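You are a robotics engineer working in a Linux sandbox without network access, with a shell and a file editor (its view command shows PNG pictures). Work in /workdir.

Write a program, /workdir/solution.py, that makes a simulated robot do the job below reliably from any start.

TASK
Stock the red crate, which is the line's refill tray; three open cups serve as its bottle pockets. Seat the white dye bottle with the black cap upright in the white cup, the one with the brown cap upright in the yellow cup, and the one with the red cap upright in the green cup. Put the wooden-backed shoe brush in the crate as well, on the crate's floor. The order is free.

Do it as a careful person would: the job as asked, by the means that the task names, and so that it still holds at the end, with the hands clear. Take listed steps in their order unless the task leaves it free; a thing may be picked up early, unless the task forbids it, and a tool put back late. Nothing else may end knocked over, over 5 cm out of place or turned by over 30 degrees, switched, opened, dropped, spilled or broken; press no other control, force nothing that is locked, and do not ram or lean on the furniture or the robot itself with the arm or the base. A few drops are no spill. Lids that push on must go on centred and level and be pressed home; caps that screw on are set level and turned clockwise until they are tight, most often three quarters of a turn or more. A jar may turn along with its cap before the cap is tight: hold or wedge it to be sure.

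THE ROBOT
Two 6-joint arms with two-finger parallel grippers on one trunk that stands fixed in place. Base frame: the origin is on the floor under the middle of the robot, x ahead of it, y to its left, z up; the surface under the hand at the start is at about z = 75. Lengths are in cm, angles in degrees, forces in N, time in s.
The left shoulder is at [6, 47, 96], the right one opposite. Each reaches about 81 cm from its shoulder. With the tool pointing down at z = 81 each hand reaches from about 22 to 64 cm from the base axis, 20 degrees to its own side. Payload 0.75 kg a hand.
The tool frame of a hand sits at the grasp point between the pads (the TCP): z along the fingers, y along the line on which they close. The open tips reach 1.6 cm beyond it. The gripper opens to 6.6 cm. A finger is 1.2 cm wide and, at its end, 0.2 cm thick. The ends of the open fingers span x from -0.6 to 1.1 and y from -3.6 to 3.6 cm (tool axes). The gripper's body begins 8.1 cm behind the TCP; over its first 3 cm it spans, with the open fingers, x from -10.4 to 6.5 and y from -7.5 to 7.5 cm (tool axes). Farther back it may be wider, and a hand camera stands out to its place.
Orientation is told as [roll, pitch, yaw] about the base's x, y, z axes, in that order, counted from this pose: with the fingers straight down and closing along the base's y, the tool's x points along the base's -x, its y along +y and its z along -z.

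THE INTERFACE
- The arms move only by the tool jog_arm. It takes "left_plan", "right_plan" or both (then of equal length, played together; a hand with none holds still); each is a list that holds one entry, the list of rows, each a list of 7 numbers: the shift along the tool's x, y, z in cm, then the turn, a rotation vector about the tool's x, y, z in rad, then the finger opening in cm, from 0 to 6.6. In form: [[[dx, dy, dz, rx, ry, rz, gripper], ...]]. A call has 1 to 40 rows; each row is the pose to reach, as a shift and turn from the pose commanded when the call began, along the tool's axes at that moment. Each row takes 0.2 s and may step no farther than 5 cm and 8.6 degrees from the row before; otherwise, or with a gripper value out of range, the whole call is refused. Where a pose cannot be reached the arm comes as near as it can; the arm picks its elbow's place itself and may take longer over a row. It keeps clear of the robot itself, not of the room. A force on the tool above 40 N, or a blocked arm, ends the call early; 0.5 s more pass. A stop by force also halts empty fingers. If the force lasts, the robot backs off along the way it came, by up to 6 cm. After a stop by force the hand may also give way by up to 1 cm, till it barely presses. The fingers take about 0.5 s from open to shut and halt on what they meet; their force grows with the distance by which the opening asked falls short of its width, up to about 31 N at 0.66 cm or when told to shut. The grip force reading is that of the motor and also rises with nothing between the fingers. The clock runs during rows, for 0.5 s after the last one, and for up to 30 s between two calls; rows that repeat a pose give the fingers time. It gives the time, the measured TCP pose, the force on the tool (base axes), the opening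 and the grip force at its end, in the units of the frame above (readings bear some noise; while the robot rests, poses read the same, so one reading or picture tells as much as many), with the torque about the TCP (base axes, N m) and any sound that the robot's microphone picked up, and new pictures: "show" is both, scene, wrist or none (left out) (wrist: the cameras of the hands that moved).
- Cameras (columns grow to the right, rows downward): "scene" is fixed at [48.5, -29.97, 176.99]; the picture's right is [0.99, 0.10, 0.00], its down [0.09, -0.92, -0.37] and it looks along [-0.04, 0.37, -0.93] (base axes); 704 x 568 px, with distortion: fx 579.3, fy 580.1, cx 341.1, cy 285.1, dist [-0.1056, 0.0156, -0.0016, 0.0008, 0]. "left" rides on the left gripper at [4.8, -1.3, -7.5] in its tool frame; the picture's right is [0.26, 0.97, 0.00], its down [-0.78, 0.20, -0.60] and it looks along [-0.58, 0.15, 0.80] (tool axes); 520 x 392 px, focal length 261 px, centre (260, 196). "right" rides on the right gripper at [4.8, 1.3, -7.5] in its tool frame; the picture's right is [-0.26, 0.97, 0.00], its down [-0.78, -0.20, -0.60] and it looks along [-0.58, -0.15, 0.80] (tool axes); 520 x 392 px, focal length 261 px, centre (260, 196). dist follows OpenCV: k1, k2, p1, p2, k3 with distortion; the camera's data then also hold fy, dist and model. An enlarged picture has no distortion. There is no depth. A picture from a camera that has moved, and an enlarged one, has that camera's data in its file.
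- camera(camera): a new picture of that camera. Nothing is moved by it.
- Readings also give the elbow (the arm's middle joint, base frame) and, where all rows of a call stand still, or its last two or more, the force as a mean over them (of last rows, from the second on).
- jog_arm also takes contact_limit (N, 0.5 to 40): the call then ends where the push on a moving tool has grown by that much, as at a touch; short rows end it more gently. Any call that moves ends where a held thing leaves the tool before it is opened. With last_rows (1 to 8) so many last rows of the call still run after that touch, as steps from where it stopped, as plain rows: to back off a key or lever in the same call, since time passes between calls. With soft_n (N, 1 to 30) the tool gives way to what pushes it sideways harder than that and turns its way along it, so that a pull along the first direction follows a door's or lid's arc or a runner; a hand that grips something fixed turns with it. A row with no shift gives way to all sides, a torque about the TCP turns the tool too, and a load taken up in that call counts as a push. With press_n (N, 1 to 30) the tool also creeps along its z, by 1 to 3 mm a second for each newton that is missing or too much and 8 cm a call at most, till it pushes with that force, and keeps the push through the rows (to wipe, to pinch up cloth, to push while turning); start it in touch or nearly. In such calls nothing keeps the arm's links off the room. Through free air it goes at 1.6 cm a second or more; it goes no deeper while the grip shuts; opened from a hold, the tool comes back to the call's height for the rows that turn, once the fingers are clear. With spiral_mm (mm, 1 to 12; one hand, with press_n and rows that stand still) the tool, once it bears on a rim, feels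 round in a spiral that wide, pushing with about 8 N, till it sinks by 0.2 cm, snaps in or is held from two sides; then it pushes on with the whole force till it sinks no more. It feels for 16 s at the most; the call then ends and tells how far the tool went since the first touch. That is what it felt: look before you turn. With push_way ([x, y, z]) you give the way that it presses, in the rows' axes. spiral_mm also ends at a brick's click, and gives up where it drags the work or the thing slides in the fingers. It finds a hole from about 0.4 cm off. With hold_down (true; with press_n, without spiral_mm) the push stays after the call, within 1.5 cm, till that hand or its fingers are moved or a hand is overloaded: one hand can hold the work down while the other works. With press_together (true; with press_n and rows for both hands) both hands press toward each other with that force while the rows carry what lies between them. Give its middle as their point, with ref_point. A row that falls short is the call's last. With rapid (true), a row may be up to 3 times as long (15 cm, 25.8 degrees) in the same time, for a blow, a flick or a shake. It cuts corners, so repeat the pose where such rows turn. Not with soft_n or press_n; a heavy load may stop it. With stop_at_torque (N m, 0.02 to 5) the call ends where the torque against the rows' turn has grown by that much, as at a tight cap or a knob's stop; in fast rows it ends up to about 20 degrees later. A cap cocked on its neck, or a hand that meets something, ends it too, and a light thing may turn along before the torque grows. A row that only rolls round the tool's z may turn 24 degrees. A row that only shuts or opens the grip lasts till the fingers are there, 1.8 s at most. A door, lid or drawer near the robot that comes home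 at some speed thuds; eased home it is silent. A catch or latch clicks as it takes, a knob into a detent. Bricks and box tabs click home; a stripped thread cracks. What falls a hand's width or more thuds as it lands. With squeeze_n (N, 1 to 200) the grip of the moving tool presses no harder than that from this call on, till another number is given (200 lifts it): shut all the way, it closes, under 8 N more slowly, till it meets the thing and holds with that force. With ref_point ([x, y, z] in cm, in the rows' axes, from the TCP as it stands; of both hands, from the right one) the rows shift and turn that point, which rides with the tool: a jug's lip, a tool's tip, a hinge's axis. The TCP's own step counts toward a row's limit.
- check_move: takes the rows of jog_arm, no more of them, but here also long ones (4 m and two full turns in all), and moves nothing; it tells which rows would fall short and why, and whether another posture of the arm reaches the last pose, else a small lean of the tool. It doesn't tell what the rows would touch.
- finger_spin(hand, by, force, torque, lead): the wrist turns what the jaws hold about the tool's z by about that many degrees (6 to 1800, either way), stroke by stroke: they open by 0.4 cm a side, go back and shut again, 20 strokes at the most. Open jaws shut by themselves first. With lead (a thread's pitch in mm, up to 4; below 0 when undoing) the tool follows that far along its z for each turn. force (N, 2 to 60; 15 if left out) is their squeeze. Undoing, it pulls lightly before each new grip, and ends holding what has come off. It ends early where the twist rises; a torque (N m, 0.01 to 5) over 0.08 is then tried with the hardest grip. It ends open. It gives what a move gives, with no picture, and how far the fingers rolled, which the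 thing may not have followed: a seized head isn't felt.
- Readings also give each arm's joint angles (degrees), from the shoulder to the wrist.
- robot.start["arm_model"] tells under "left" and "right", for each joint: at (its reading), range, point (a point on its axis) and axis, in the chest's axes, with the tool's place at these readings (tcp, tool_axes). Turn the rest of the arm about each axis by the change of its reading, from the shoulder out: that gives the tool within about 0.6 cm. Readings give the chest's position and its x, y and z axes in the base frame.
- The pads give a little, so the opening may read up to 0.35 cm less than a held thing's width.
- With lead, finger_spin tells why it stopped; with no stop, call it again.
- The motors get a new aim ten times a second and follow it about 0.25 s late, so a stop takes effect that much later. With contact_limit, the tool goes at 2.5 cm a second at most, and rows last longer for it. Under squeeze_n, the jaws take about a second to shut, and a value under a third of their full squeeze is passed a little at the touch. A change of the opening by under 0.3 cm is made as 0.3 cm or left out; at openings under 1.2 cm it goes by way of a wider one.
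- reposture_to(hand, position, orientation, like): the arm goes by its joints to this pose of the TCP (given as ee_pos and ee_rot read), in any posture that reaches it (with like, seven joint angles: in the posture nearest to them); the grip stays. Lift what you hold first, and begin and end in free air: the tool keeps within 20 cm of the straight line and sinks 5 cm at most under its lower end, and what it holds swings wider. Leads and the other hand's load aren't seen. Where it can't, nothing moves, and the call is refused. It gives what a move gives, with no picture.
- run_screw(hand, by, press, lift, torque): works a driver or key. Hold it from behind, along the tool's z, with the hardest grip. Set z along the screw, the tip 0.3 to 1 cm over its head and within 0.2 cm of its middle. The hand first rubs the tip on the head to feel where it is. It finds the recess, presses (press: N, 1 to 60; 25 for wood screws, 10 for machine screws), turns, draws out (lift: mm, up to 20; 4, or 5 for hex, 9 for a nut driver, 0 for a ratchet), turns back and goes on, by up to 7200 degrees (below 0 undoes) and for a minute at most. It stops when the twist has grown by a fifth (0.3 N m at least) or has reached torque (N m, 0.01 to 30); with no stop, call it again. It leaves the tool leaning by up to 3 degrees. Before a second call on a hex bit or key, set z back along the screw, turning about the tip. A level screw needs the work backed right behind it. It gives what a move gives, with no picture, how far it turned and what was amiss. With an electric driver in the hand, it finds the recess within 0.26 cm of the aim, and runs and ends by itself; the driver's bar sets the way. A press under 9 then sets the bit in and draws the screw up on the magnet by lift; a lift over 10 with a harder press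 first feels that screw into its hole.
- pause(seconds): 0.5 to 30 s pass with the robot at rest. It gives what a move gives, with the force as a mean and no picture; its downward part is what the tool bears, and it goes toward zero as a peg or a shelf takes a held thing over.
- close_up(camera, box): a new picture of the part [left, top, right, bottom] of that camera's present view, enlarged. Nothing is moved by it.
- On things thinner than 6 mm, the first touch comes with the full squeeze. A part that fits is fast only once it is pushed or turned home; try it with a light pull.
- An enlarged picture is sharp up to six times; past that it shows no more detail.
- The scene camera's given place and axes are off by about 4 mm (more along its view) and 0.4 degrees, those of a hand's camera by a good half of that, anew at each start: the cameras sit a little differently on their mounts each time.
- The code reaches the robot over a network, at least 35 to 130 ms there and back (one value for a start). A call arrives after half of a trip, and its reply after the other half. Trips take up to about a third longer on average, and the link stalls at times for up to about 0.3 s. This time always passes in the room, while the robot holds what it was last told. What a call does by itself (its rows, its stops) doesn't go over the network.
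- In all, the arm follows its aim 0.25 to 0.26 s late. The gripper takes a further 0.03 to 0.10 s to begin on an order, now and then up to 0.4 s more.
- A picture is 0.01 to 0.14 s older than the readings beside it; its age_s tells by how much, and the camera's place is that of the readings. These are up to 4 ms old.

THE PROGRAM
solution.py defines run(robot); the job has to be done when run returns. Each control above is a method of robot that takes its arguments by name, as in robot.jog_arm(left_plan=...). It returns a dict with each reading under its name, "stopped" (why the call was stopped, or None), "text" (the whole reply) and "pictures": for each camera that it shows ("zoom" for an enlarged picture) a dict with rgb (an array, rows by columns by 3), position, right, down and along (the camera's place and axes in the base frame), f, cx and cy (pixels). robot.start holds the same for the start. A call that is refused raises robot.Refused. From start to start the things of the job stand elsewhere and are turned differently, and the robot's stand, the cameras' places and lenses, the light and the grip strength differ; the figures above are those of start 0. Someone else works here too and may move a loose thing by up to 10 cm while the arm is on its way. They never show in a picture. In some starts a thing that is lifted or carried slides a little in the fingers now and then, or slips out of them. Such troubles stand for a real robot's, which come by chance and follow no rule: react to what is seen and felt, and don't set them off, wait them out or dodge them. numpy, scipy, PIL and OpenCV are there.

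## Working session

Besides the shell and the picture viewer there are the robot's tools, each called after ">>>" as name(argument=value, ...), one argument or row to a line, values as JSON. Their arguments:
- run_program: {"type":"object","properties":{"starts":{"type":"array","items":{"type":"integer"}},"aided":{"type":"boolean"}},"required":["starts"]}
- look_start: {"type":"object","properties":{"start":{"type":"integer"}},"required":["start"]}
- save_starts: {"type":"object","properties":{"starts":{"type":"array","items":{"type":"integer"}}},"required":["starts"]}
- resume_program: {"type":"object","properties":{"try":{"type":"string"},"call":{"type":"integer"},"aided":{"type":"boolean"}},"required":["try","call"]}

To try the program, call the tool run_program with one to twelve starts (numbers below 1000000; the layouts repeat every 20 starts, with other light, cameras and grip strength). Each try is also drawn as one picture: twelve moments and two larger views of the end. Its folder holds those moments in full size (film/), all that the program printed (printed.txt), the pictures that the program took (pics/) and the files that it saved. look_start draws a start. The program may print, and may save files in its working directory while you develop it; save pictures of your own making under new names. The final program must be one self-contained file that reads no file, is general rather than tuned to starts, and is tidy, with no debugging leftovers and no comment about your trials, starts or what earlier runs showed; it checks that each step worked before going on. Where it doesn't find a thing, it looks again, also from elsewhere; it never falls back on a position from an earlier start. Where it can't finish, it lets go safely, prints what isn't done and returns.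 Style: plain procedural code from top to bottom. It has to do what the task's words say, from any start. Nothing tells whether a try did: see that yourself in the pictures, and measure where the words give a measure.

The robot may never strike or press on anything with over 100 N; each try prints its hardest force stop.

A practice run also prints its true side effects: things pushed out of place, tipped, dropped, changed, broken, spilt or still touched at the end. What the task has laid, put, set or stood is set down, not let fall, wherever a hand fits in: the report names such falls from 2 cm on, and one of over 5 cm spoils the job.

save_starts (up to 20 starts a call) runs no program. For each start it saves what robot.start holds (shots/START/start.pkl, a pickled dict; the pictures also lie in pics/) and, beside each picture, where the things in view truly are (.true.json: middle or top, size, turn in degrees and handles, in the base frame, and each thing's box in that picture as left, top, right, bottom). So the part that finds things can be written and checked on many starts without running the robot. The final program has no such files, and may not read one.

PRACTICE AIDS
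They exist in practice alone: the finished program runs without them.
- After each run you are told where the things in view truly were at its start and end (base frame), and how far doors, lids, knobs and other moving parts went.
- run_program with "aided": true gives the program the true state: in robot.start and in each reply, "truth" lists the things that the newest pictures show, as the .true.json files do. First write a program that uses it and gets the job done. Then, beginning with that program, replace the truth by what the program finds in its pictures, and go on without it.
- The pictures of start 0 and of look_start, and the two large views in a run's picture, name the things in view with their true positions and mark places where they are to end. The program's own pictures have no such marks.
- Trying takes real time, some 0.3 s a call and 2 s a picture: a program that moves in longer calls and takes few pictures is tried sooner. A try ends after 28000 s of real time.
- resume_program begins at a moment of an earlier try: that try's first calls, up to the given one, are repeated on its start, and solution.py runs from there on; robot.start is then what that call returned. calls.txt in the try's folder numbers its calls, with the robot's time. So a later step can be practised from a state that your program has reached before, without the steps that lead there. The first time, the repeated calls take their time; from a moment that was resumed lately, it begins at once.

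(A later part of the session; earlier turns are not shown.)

View /workdir/shots/19/pics/000_scene.png

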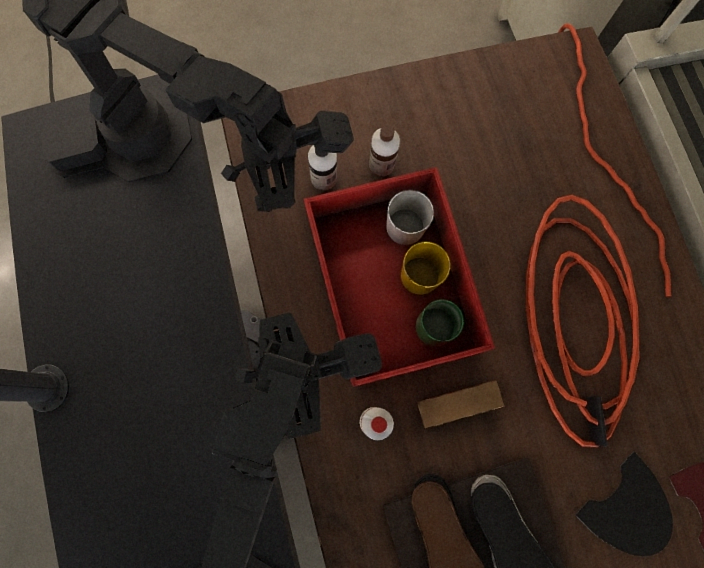

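>>> run_program(
  starts=[40,47,48,49,53,54,56,41,45,59],
  aided=false,
)

```text
start 40: the program ran to its end; ended at 219 s after 127 calls; force stops 0; side effects: none; picture: runs/028_start40/film.png
truly, at the start (base frame, cm): black dye bottle middle [46.0, 31.0, 82.4], turned -90.0 degrees; mix cup top [60.0, 16.0, 75.8], turned -90.0 degrees; brown dye bottle middle [59.0, 31.0, 82.4], turned -90.0 degrees; mixed cup top [60.0, 5.0, 75.8], turned -90.0 degrees; red dye bottle middle [43.0, -21.0, 82.4], turned -90.0 degrees; dirty cup top [60.0, -6.0, 75.8], turned -90.0 degrees; shoe brush middle [60.0, -22.0, 76.9], turned 0.0 degrees; reject crate middle [54.0, 5.0, 80.0], turned -90.0 degrees; black dye bottle cap middle [46.0, 31.0, 89.2], turned -90.0 degrees; red dye bottle cap middle [43.0, -21.0, 89.2], turned -90.0 degrees; brown dye bottle cap middle [59.0, 31.0, 89.2], turned -90.0 degrees; mixing cup middle [60.0, 16.0, 79.9], turned -90.0 degrees; batch cup middle [60.0, 5.0, 79.9], turned -90.0 degrees; used glue cup middle [60.0, -6.0, 79.4], turned -90.0 degrees
truly, at the end (base frame, cm): black dye bottle middle [60.6, 16.3, 83.2], turned -101.0 degrees; brown dye bottle middle [60.7, 5.5, 83.2], turned -110.0 degrees; red dye bottle middle [60.7, -5.9, 83.2], turned -88.0 degrees; dirty cup top [60.0, -6.0, 75.8], turned -90.0 degrees; shoe brush middle [49.9, -3.4, 77.3], turned 89.0 degrees; reject crate middle [54.0, 5.0, 80.0], turned -90.0 degrees; outsole middle [50.3, -48.0, 78.6], turned -86.0 degrees; outsole middle [50.3, -47.0, 77.3], turned -90.0 degrees
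Done: the three bottles stand in their cups and the brush lies in the crate.

start 47: the program ran to its end; ended at 237 s after 129 calls; force stops 0; side effects: none; picture: runs/028_start47/film.png
truly, at the start (base frame, cm): black dye bottle middle [41.0, 21.0, 82.4], turned -90.0 degrees; mix cup top [55.0, 6.0, 75.8], turned -90.0 degrees; brown dye bottle middle [54.0, 21.0, 82.4], turned -90.0 degrees; mixed cup top [55.0, -5.0, 75.8], turned -90.0 degrees; red dye bottle middle [38.0, -31.0, 82.4], turned -90.0 degrees; dirty cup top [55.0, -16.0, 75.8], turned -90.0 degrees; shoe brush middle [55.0, -32.0, 76.9], turned 0.0 degrees; reject crate middle [49.0, -5.0, 80.0], turned -90.0 degrees; black dye bottle cap middle [41.0, 21.0, 89.2], turned -90.0 degrees; red dye bottle cap middle [38.0, -31.0, 89.2], turned -90.0 degrees; brown dye bottle cap middle [54.0, 21.0, 89.2], turned -90.0 degrees; mixing cup middle [55.0, 6.0, 79.9], turned -90.0 degrees; batch cup middle [55.0, -5.0, 79.9], turned -90.0 degrees; used glue cup middle [55.0, -16.0, 79.4], turned -90.0 degrees
truly, at the end (base frame, cm): black dye bottle middle [56.0, 5.1, 83.2], turned -92.0 degrees; mix cup top [55.3, 5.7, 75.8], turned -89.0 degrees; brown dye bottle middle [55.7, -4.6, 83.2], turned -107.0 degrees; red dye bottle middle [55.1, -15.5, 83.2], turned -84.0 degrees; dirty cup top [55.0, -16.0, 75.8], turned -90.0 degrees; shoe brush middle [43.9, -10.4, 77.3], turned -90.0 degrees; reject crate middle [49.0, -5.0, 80.0], turned -90.0 degrees; outsole middle [45.3, -58.0, 78.6], turned -86.0 degrees; outsole middle [45.3, -57.0, 77.3], turned -90.0 degrees; pattern board middle [51.0, -61.0, 75.8], turned -88.0 degrees
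Done: the three bottles stand in their cups and the brush lies in the crate.

start 48: the program ran to its end; ended at 550 s after 295 calls; force stops 0; side effects: none; picture: runs/028_start48/film.png
truly, at the start (base frame, cm): black dye bottle middle [36.0, 21.0, 82.4], turned -90.0 degrees; mix cup top [50.0, 6.0, 75.8], turned -90.0 degrees; brown dye bottle middle [49.0, 21.0, 82.4], turned -90.0 degrees; mixed cup top [50.0, -5.0, 75.8], turned -90.0 degrees; red dye bottle middle [33.0, -31.0, 82.4], turned -90.0 degrees; dirty cup top [50.0, -16.0, 75.8], turned -90.0 degrees; shoe brush middle [50.0, -32.0, 76.9], turned 0.0 degrees; reject crate middle [44.0, -5.0, 80.0], turned -90.0 degrees; black dye bottle cap middle [36.0, 21.0, 89.2], turned -90.0 degrees; red dye bottle cap middle [33.0, -31.0, 89.2], turned -90.0 degrees; brown dye bottle cap middle [49.0, 21.0, 89.2], turned -90.0 degrees; used glue cup middle [50.0, -16.0, 79.4], turned -90.0 degrees; mixing cup middle [50.0, 6.0, 79.9], turned -90.0 degrees; batch cup middle [50.0, -5.0, 79.9], turned -90.0 degrees
truly, at the end (base frame, cm): black dye bottle middle [50.3, 6.0, 83.2], turned -91.0 degrees; mix cup top [50.0, 6.0, 75.8], turned -90.0 degrees; brown dye bottle middle [50.2, -5.1, 83.2], turned -107.0 degrees; red dye bottle middle [51.0, -16.2, 83.2], turned -70.0 degrees; dirty cup top [50.2, -16.0, 75.8], turned -90.0 degrees; shoe brush middle [39.1, -11.2, 77.3], turned -92.0 degrees; reject crate middle [44.0, -5.0, 80.0], turned -90.0 degrees; outsole middle [40.3, -58.0, 78.6], turned -86.0 degrees; outsole middle [40.3, -57.0, 77.3], turned -90.0 degrees; pattern board middle [46.0, -61.0, 75.8], turned -88.0 degrees; outsole middle [52.3, -60.9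, 78.6], turned -79.0 degrees; outsole middle [52.3, -60.0, 77.3], turned -82.0 degrees
Done: the three bottles stand in their cups and the brush lies in the crate.

start 49: the program ran to its end; ended at 220 s after 127 calls; force stops 0; side effects: none; picture: runs/028_start49/film.png
truly, at the start (base frame, cm): black dye bottle middle [36.0, 41.0, 82.4], turned -90.0 degrees; mix cup top [50.0, 26.0, 75.8], turned -90.0 degrees; brown dye bottle middle [49.0, 41.0, 82.4], turned -90.0 degrees; mixed cup top [50.0, 15.0, 75.8], turned -90.0 degrees; red dye bottle middle [33.0, -11.0, 82.4], turned -90.0 degrees; dirty cup top [50.0, 4.0, 75.8], turned -90.0 degrees; shoe brush middle [50.0, -12.0, 76.9], turned 0.0 degrees; reject crate middle [44.0, 15.0, 80.0], turned -90.0 degrees; red dye bottle cap middle [33.0, -11.0, 89.2], turned -90.0 degrees; black dye bottle cap middle [36.0, 41.0, 89.2], turned -90.0 degrees; brown dye bottle cap middle [49.0, 41.0, 89.2], turned -90.0 degrees; used glue cup middle [50.0, 4.0, 79.4], turned -90.0 degrees; mixing cup middle [50.0, 26.0, 79.9], turned -90.0 degrees; batch cup middle [50.0, 15.0, 79.9], turned -90.0 degrees; outsole middle [40.3, -38.0, 78.6], turned -86.0 degrees; outsole middle [40.3, -37.0, 77.3], turned -90.0 degrees
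truly, at the end (base frame, cm): black dye bottle middle [50.5, 25.8, 83.2], turned -102.0 degrees; brown dye bottle middle [50.2, 14.9, 83.2], turned -115.0 degrees; red dye bottle middle [50.1, 4.0, 83.2], turned -94.0 degrees; dirty cup top [50.0, 4.0, 75.8], turned -90.0 degrees; shoe brush middle [39.5, 7.0, 77.3], turned 91.0 degrees; reject crate middle [44.0, 15.0, 80.0], turned -90.0 degrees; outsole middle [40.3, -38.0, 78.6], turned -86.0 degrees; outsole middle [40.3, -37.0, 77.3], turned -90.0 degrees; pattern board middle [46.0, -41.0, 75.8], turned -88.0 degrees; black dye bottle cap middle [50.5, 25.8, 89.9], turned -102.0 degrees; outsole middle [52.3, -40.9, 78.6], turned -79.0 degrees
Done: the three bottles stand in their cups and the brush lies in the crate.

start 53: the program ran to its end; ended at 214 s after 125 calls; force stops 0; side effects: none; picture: runs/028_start53/film.png
truly, at the start (base frame, cm): black dye bottle middle [41.0, 41.0, 82.4], turned -90.0 degrees; mix cup top [55.0, 26.0, 75.8], turned -90.0 degrees; brown dye bottle middle [54.0, 41.0, 82.4], turned -90.0 degrees; mixed cup top [55.0, 15.0, 75.8], turned -90.0 degrees; red dye bottle middle [38.0, -11.0, 82.4], turned -90.0 degrees; dirty cup top [55.0, 4.0, 75.8], turned -90.0 degrees; shoe brush middle [55.0, -12.0, 76.9], turned 0.0 degrees; reject crate middle [49.0, 15.0, 80.0], turned -90.0 degrees; red dye bottle cap middle [38.0, -11.0, 89.2], turned -90.0 degrees; black dye bottle cap middle [41.0, 41.0, 89.2], turned -90.0 degrees; brown dye bottle cap middle [54.0, 41.0, 89.2], turned -90.0 degrees; used glue cup middle [55.0, 4.0, 79.4], turned -90.0 degrees; mixing cup middle [55.0, 26.0, 79.9], turned -90.0 degrees; batch cup middle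 [55.0, 15.0, 79.9], turned -90.0 degrees; outsole middle [45.3, -38.0, 78.6], turned -86.0 degrees; outsole middle [45.3, -37.0, 77.3], turned -90.0 degrees
truly, at the end (base frame, cm): black dye bottle middle [55.1, 25.6, 83.2], turned -106.0 degrees; brown dye bottle middle [55.3, 14.7, 83.2], turned -117.0 degrees; red dye bottle middle [55.0, 3.8, 83.2], turned -93.0 degrees; dirty cup top [55.0, 3.9, 75.8], turned -90.0 degrees; shoe brush middle [42.9, 6.6, 77.3], turned 88.0 degrees; reject crate middle [48.9, 15.0, 80.0], turned -90.0 degrees; outsole middle [45.3, -38.0, 78.6], turned -86.0 degrees; outsole middle [45.3, -37.0, 77.3], turned -90.0 degrees
Done: the three bottles stand in their cups and the brush lies in the crate.

start 54: the program ran to its end; ended at 266 s after 150 calls; force stops 0; side effects: none; picture: runs/028_start54/film.png
truly, at the start (base frame, cm): black dye bottle middle [41.0, 41.0, 82.4], turned -90.0 degrees; mix cup top [55.0, 26.0, 75.8], turned -90.0 degrees; brown dye bottle middle [54.0, 41.0, 82.4], turned -90.0 degrees; mixed cup top [55.0, 15.0, 75.8], turned -90.0 degrees; red dye bottle middle [38.0, -11.0, 82.4], turned -90.0 degrees; dirty cup top [55.0, 4.0, 75.8], turned -90.0 degrees; shoe brush middle [55.0, -12.0, 76.9], turned 0.0 degrees; reject crate middle [49.0, 15.0, 80.0], turned -90.0 degrees; red dye bottle cap middle [38.0, -11.0, 89.2], turned -90.0 degrees; black dye bottle cap middle [41.0, 41.0, 89.2], turned -90.0 degrees; brown dye bottle cap middle [54.0, 41.0, 89.2], turned -90.0 degrees; used glue cup middle [55.0, 4.0, 79.4], turned -90.0 degrees; batch cup middle [55.0, 15.0, 79.9], turned -90.0 degrees; mixing cup middle [55.0, 26.0, 79.9], turned -90.0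 degrees; outsole middle [45.3, -38.0, 78.6], turned -86.0 degrees; outsole middle [45.3, -37.0, 77.3], turned -90.0 degrees
truly, at the end (base frame, cm): black dye bottle middle [55.3, 26.0, 83.2], turned -101.0 degrees; brown dye bottle middle [55.5, 14.8, 83.2], turned -114.0 degrees; red dye bottle middle [55.3, 3.9, 83.2], turned -92.0 degrees; dirty cup top [55.0, 3.9, 75.8], turned -90.0 degrees; shoe brush middle [44.8, 6.6, 77.3], turned -91.0 degrees; reject crate middle [49.0, 14.9, 80.0], turned -90.0 degrees; outsole middle [45.3, -38.0, 78.6], turned -86.0 degrees; outsole middle [45.3, -37.0, 77.3], turned -90.0 degrees
Done: the three bottles stand in their cups and the brush lies in the crate.

start 56: the program ran to its end; ended at 386 s after 223 calls; force stops 9, the hardest at 40 N; side effects: none; picture: runs/028_start56/film.png
truly, at the start (base frame, cm): black dye bottle middle [46.0, 36.0, 82.4], turned -90.0 degrees; mix cup top [60.0, 21.0, 75.8], turned -90.0 degrees; brown dye bottle middle [59.0, 36.0, 82.4], turned -90.0 degrees; mixed cup top [60.0, 10.0, 75.8], turned -90.0 degrees; red dye bottle middle [43.0, -16.0, 82.4], turned -90.0 degrees; dirty cup top [60.0, -1.0, 75.8], turned -90.0 degrees; shoe brush middle [60.0, -17.0, 76.9], turned 0.0 degrees; reject crate middle [54.0, 10.0, 80.0], turned -90.0 degrees; red dye bottle cap middle [43.0, -16.0, 89.2], turned -90.0 degrees; black dye bottle cap middle [46.0, 36.0, 89.2], turned -90.0 degrees; brown dye bottle cap middle [59.0, 36.0, 89.2], turned -90.0 degrees; mixing cup middle [60.0, 21.0, 79.9], turned -90.0 degrees; batch cup middle [60.0, 10.0, 79.9], turned -90.0 degrees; used glue cup middle [60.0, -1.0, 79.4], turned -90.0 degrees;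 outsole middle [50.4, -43.0, 78.6], turned -86.0 degrees; outsole middle [50.4, -42.0, 77.3], turned -90.0 degrees
truly, at the end (base frame, cm): black dye bottle middle [60.0, 20.9, 83.2], turned -103.0 degrees; brown dye bottle middle [60.4, 10.0, 83.2], turned -114.0 degrees; red dye bottle middle [60.1, -0.8, 83.2], turned -89.0 degrees; dirty cup top [59.9, -1.0, 75.8], turned -90.0 degrees; shoe brush middle [47.8, 1.8, 77.3], turned 90.0 degrees; reject crate middle [54.0, 10.1, 80.0], turned -90.0 degrees; outsole middle [50.7, -43.0, 78.6], turned -86.0 degrees; outsole middle [50.7, -42.0, 77.3], turned -91.0 degrees
Done: the three bottles stand in their cups and the brush lies in the crate.

start 41: the program ran to its end; ended at 301 s after 172 calls; force stops 0; side effects: none; picture: runs/028_start41/film.png
truly, at the start (base frame, cm): black dye bottle middle [36.0, 36.0, 82.4], turned -90.0 degrees; mix cup top [50.0, 21.0, 75.8], turned -90.0 degrees; brown dye bottle middle [49.0, 36.0, 82.4], turned -90.0 degrees; mixed cup top [50.0, 10.0, 75.8], turned -90.0 degrees; red dye bottle middle [33.0, -16.0, 82.4], turned -90.0 degrees; dirty cup top [50.0, -1.0, 75.8], turned -90.0 degrees; shoe brush middle [50.0, -17.0, 76.9], turned 0.0 degrees; reject crate middle [44.0, 10.0, 80.0], turned -90.0 degrees; red dye bottle cap middle [33.0, -16.0, 89.2], turned -90.0 degrees; black dye bottle cap middle [36.0, 36.0, 89.2], turned -90.0 degrees; brown dye bottle cap middle [49.0, 36.0, 89.2], turned -90.0 degrees; used glue cup middle [50.0, -1.0, 79.4], turned -90.0 degrees; mixing cup middle [50.0, 21.0, 79.9], turned -90.0 degrees; batch cup middle [50.0, 10.0, 79.9], turned -90.0 degrees
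truly, at the end (base frame, cm): black dye bottle middle [50.2, 21.3, 83.2], turned -135.0 degrees; mix cup top [50.0, 21.0, 75.8], turned -90.0 degrees; brown dye bottle middle [50.6, 10.4, 83.2], turned -120.0 degrees; red dye bottle middle [50.1, -0.8, 83.2], turned -90.0 degrees; dirty cup top [50.0, -1.0, 75.8], turned -90.0 degrees; shoe brush middle [39.1, 1.7, 77.3], turned -89.0 degrees; reject crate middle [44.0, 10.0, 80.0], turned -90.0 degrees; outsole middle [40.3, -43.0, 78.6], turned -86.0 degrees; outsole middle [40.3, -42.0, 77.3], turned -90.0 degrees; pattern board middle [46.0, -46.0, 75.8], turned -88.0 degrees; outsole middle [52.3, -45.9, 78.6], turned -79.0 degrees; outsole middle [52.3, -45.0, 77.3], turned -82.0 degrees
Done: the three bottles stand in their cups and the brush lies in the crate.

start 45: the program ran to its end; ended at 212 s after 125 calls; force stops 0; side effects: none; picture: runs/028_start45/film.png
truly, at the start (base frame, cm): black dye bottle middle [36.0, 36.0, 82.4], turned -90.0 degrees; mix cup top [50.0, 21.0, 75.8], turned -90.0 degrees; brown dye bottle middle [49.0, 36.0, 82.4], turned -90.0 degrees; mixed cup top [50.0, 10.0, 75.8], turned -90.0 degrees; red dye bottle middle [33.0, -16.0, 82.4], turned -90.0 degrees; dirty cup top [50.0, -1.0, 75.8], turned -90.0 degrees; shoe brush middle [50.0, -17.0, 76.9], turned 0.0 degrees; reject crate middle [44.0, 10.0, 80.0], turned -90.0 degrees; red dye bottle cap middle [33.0, -16.0, 89.2], turned -90.0 degrees; black dye bottle cap middle [36.0, 36.0, 89.2], turned -90.0 degrees; used glue cup middle [50.0, -1.0, 79.4], turned -90.0 degrees; batch cup middle [50.0, 10.0, 79.9], turned -90.0 degrees; brown dye bottle cap middle [49.0, 36.0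, 89.2], turned -90.0 degrees; mixing cup middle [50.0, 21.0, 79.9], turned -90.0 degrees; outsole middle [40.4, -43.0, 78.6], turned -86.0 degrees; outsole middle [40.4, -42.0, 77.3], turned -90.0 degrees
truly, at the end (base frame, cm): black dye bottle middle [50.2, 20.9, 83.2], turned -99.0 degrees; mix cup top [50.0, 20.9, 75.8], turned -90.0 degrees; brown dye bottle middle [50.3, 10.0, 83.2], turned -115.0 degrees; red dye bottle middle [50.1, -0.7, 83.2], turned -89.0 degrees; dirty cup top [50.0, -1.1, 75.8], turned -90.0 degrees; shoe brush middle [38.8, 1.6, 77.3], turned 91.0 degrees; reject crate middle [44.0, 9.9, 80.0], turned -90.0 degrees; outsole middle [40.4, -43.0, 78.6], turned -86.0 degrees; outsole middle [40.4, -42.0, 77.3], turned -90.0 degrees; pattern board middle [46.0, -46.0, 75.8], turned -88.0 degrees; outsole middle [52.3, -45.9, 78.6], turned -79.0 degrees; outsole middle [52.4, -45.0, 77.3], turned -82.0 degrees
Done: the three bottles stand in their cups and the brush lies in the crate.

start 59: the program ran to its end; ended at 226 s after 119 calls; force stops 0; side effects: none; picture: runs/028_start59/film.png
truly, at the start (base frame, cm): black dye bottle middle [41.0, 31.0, 82.4], turned -90.0 degrees; mix cup top [55.0, 16.0, 75.8], turned -90.0 degrees; brown dye bottle middle [54.0, 31.0, 82.4], turned -90.0 degrees; mixed cup top [55.0, 5.0, 75.8], turned -90.0 degrees; red dye bottle middle [38.0, -21.0, 82.4], turned -90.0 degrees; dirty cup top [55.0, -6.0, 75.8], turned -90.0 degrees; shoe brush middle [55.0, -22.0, 76.9], turned 0.0 degrees; reject crate middle [49.0, 5.0, 80.0], turned -90.0 degrees; red dye bottle cap middle [38.0, -21.0, 89.2], turned -90.0 degrees; black dye bottle cap middle [41.0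, 31.0, 89.2], turned -90.0 degrees; brown dye bottle cap middle [54.0, 31.0, 89.2], turned -90.0 degrees; used glue cup middle [55.0, -6.0, 79.4], turned -90.0 degrees; mixing cup middle [55.0, 16.0, 79.9], turned -90.0 degrees; batch cup middle [55.0, 5.0, 79.9], turned -90.0 degrees; outsole middle [45.4, -48.0, 78.6], turned -86.0 degrees; outsole middle [45.4, -47.0, 77.3], turned -90.0 degrees
truly, at the end (base frame, cm): black dye bottle middle [55.5, 16.0, 83.2], turned -98.0 degrees; mix cup top [55.0, 16.0, 75.8], turned -90.0 degrees; brown dye bottle middle [55.4, 5.2, 83.2], turned -113.0 degrees; red dye bottle middle [55.4, -6.3, 83.2], turned -89.0 degrees; dirty cup top [55.0, -6.0, 75.8], turned -90.0 degrees; shoe brush middle [43.7, -3.0, 77.3], turned 89.0 degrees; reject crate middle [49.0, 5.0, 80.0], turned -90.0 degrees; outsole middle [45.4, -48.0, 78.6], turned -86.0 degrees; outsole middle [45.4, -47.0, 77.3], turned -90.0 degrees; pattern board middle [51.0, -51.0, 75.8], turned -88.0 degrees
Done: the three bottles stand in their cups and the brush lies in the crate.
```

```bash
cd /workdir; md5sum solution.py; head -c 900 runs/028_start56/calls.txt; echo; for s in 40 47 48 49 53 54 56 41 45 59; do echo "$s: left-tool $(grep -c 'held thing' runs/028_start$s/calls.txt) limit $(grep -c 'limit' runs/028_start$s/calls.txt)"; done; ls runs/028_start56
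```

```text
69e89c0f4071af2b2a1104611c4ff343  solution.py
1 4.8 s jog_arm
2 10.9 s jog_arm
3 10.9 s camera
4 18.1 s check_move
5 24.9 s jog_arm
6 25.0 s camera
7 29.6 s jog_arm
8 29.7 s camera
9 31.9 s jog_arm
10 32.0 s camera
11 33.8 s jog_arm
12 33.8 s camera
13 35.2 s jog_arm
14 35.3 s camera
15 36.4 s jog_arm
16 36.5 s camera
17 37.6 s jog_arm
18 37.7 s camera
19 38.9 s jog_arm
20 39.0 s camera
21 40.0 s jog_arm
22 40.1 s camera
23 41.2 s jog_arm
24 41.3 s camera
25 42.6 s jog_arm
26 45.6 s jog_arm
27 45.7 s camera
28 52.4 s jog_arm
29 52.5 s camera
30 54.2 s jog_arm
31 54.3 s camera
32 55.5 s jog_arm
33 55.6 s camera
34 57.3 s jog_arm
35 57.4 s camera
36 59.4 s jog_arm
37 59.5 s camera
38 61.1 s jog_arm
39 61.2 s camera
40 62.7 s jog_arm
41 62.8 s camera
42 64.1 s jog_arm
43 66.0 s jog_arm
44 67.5 s jog_arm
45 68.7 s jog_arm
46 71.8 s jog_arm
47 79.3 s jog_arm
48 82.0 s jog_arm
49 83.8 s jog_arm
50 85.2 s jog_arm
51 86.4 s jog_arm
52 89.4 
40: left-tool 0 limit 0
47: left-tool 0 limit 0
48: left-tool 0 limit 0
49: left-tool 0 limit 0
53: left-tool 0 limit 0
54: left-tool 0 limit 0
56: left-tool 0 limit 0
41: left-tool 0 limit 0
45: left-tool 0 limit 0
59: left-tool 0 limit 0
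calls.txt
film
film.png
pics
printed.txt
solution.py
```

View /workdir/runs/028_start56/film.png

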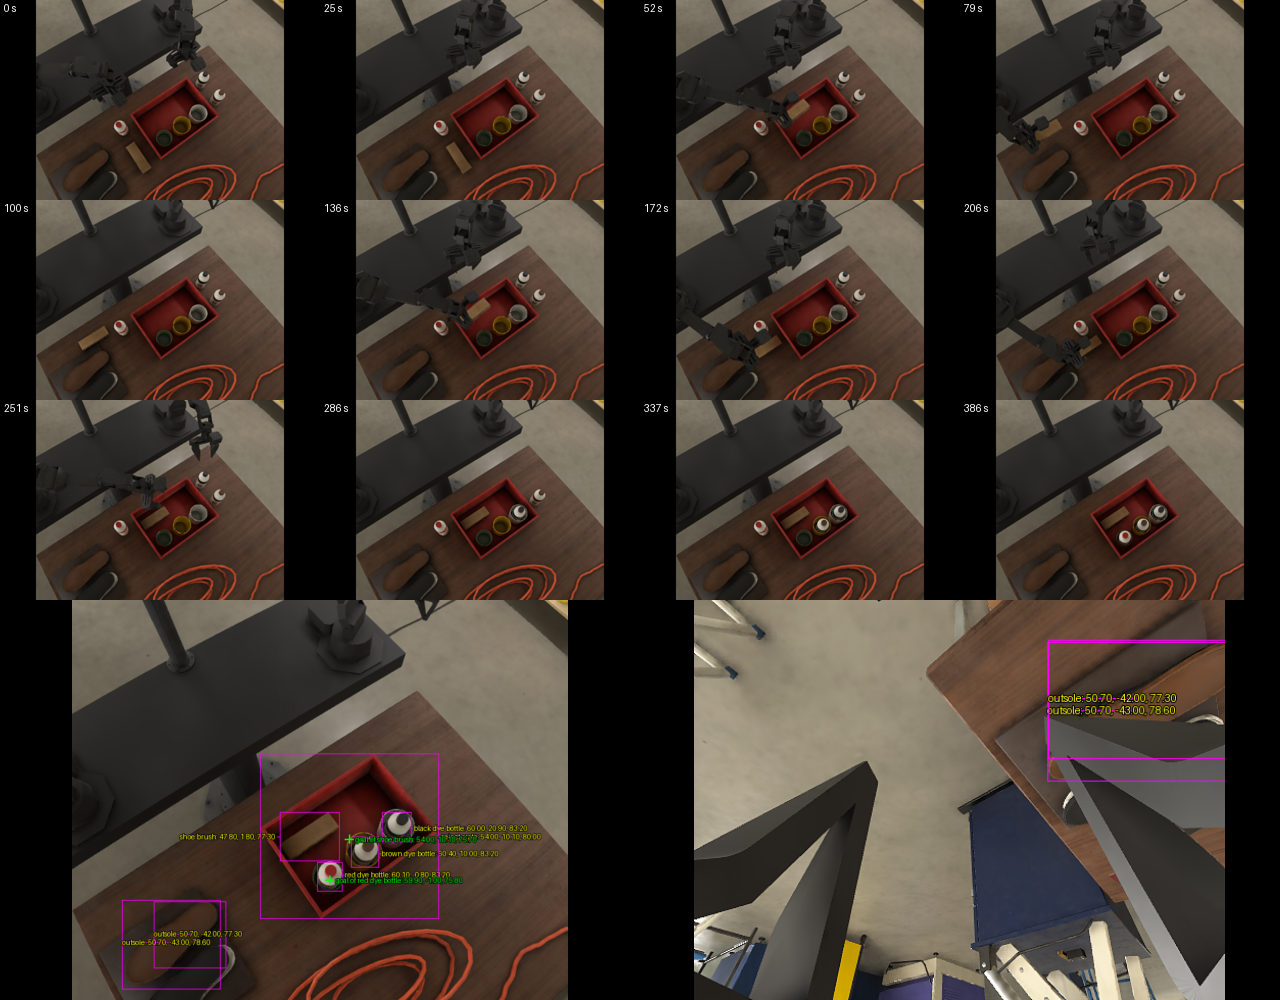

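View /workdir/runs/028_start48/film.png

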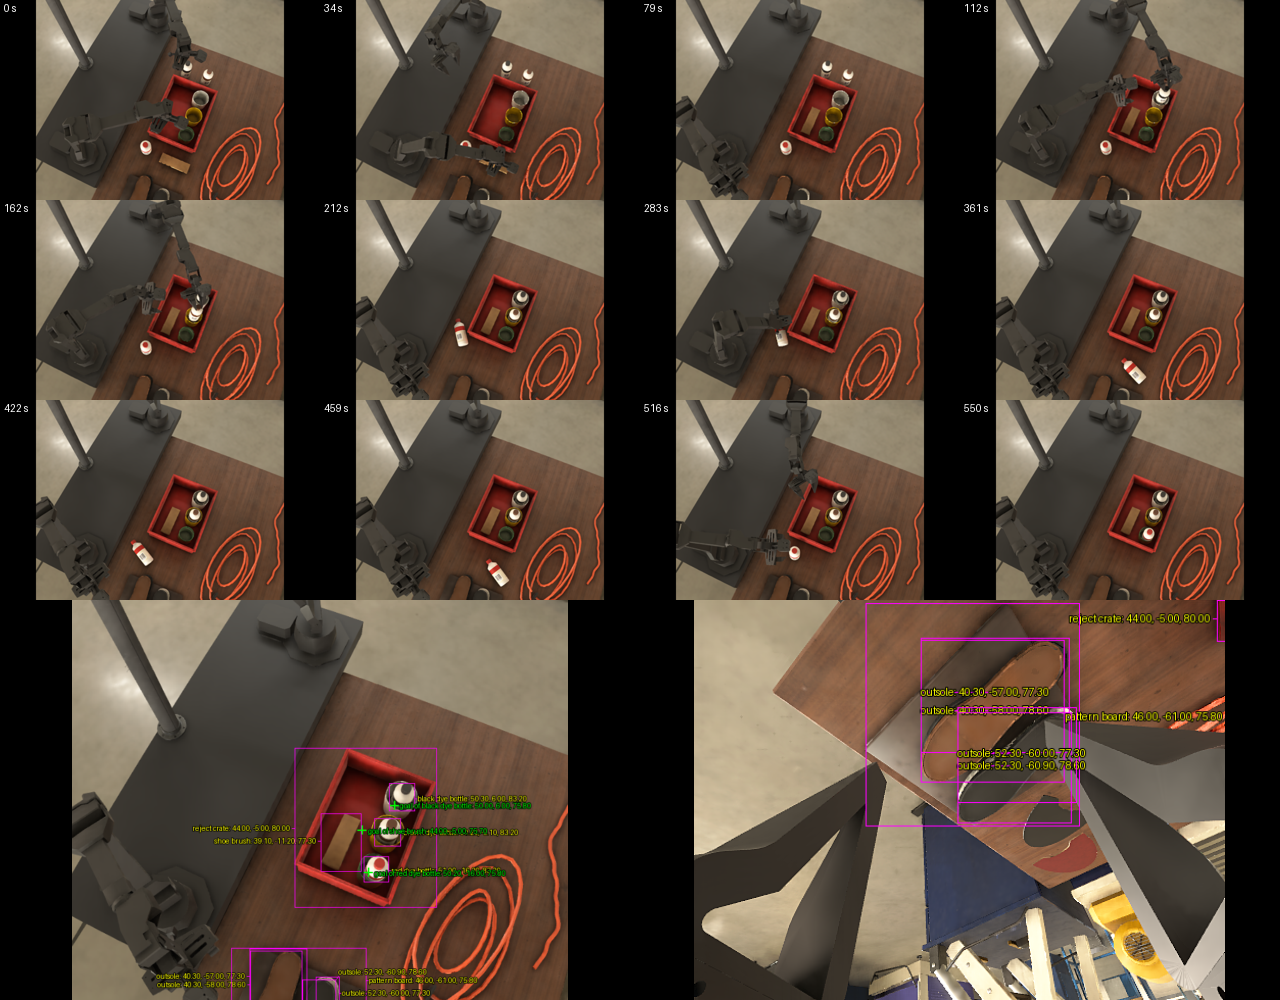

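```bash
cd /workdir; md5sum solution.py my/final_v1.py; wc -l solution.py; ls; ls dev; cat dev/final.sh dev/build.sh
```

```text
69e89c0f4071af2b2a1104611c4ff343  solution.py
69e89c0f4071af2b2a1104611c4ff343  my/final_v1.py
1458 solution.py
dev
my
pics
runs
shots
solution.py
start0
base.py
boxfit.py
brief.py
build.sh
cov.py
cratemove.py
e1.py
e10.py
e11.py
e12.py
e2.py
e3.py
e4.py
e5.py
e6.py
e7.py
e8.py
e9.py
env.py
final.sh
findtest.py
mont.py
p1_geom.py
p2_shapes.py
p3_fit.py
p4_find.py
p5_arm.py
p6_handcam.py
p7_flow.py
p8_aid.py
p9_debug.py
perch.py
sv.py
tools.py
wall.py
#!/bin/bash
cd /workdir/dev
cat p1_* p2_* p3_* p4_* p5_* p6_* p7_* | grep -v '^ *debug(' > ../solution.py
#!/bin/bash
cd /workdir/dev
if [ "$1" = aid ]; then cat p1_* p2_* p3_* p5_* p6_* p7_* p8_* p9_* > ../solution.py; else cat p1_* p2_* p3_* p4_* p5_* p6_* p7_* p9_* > ../solution.py; fi
```

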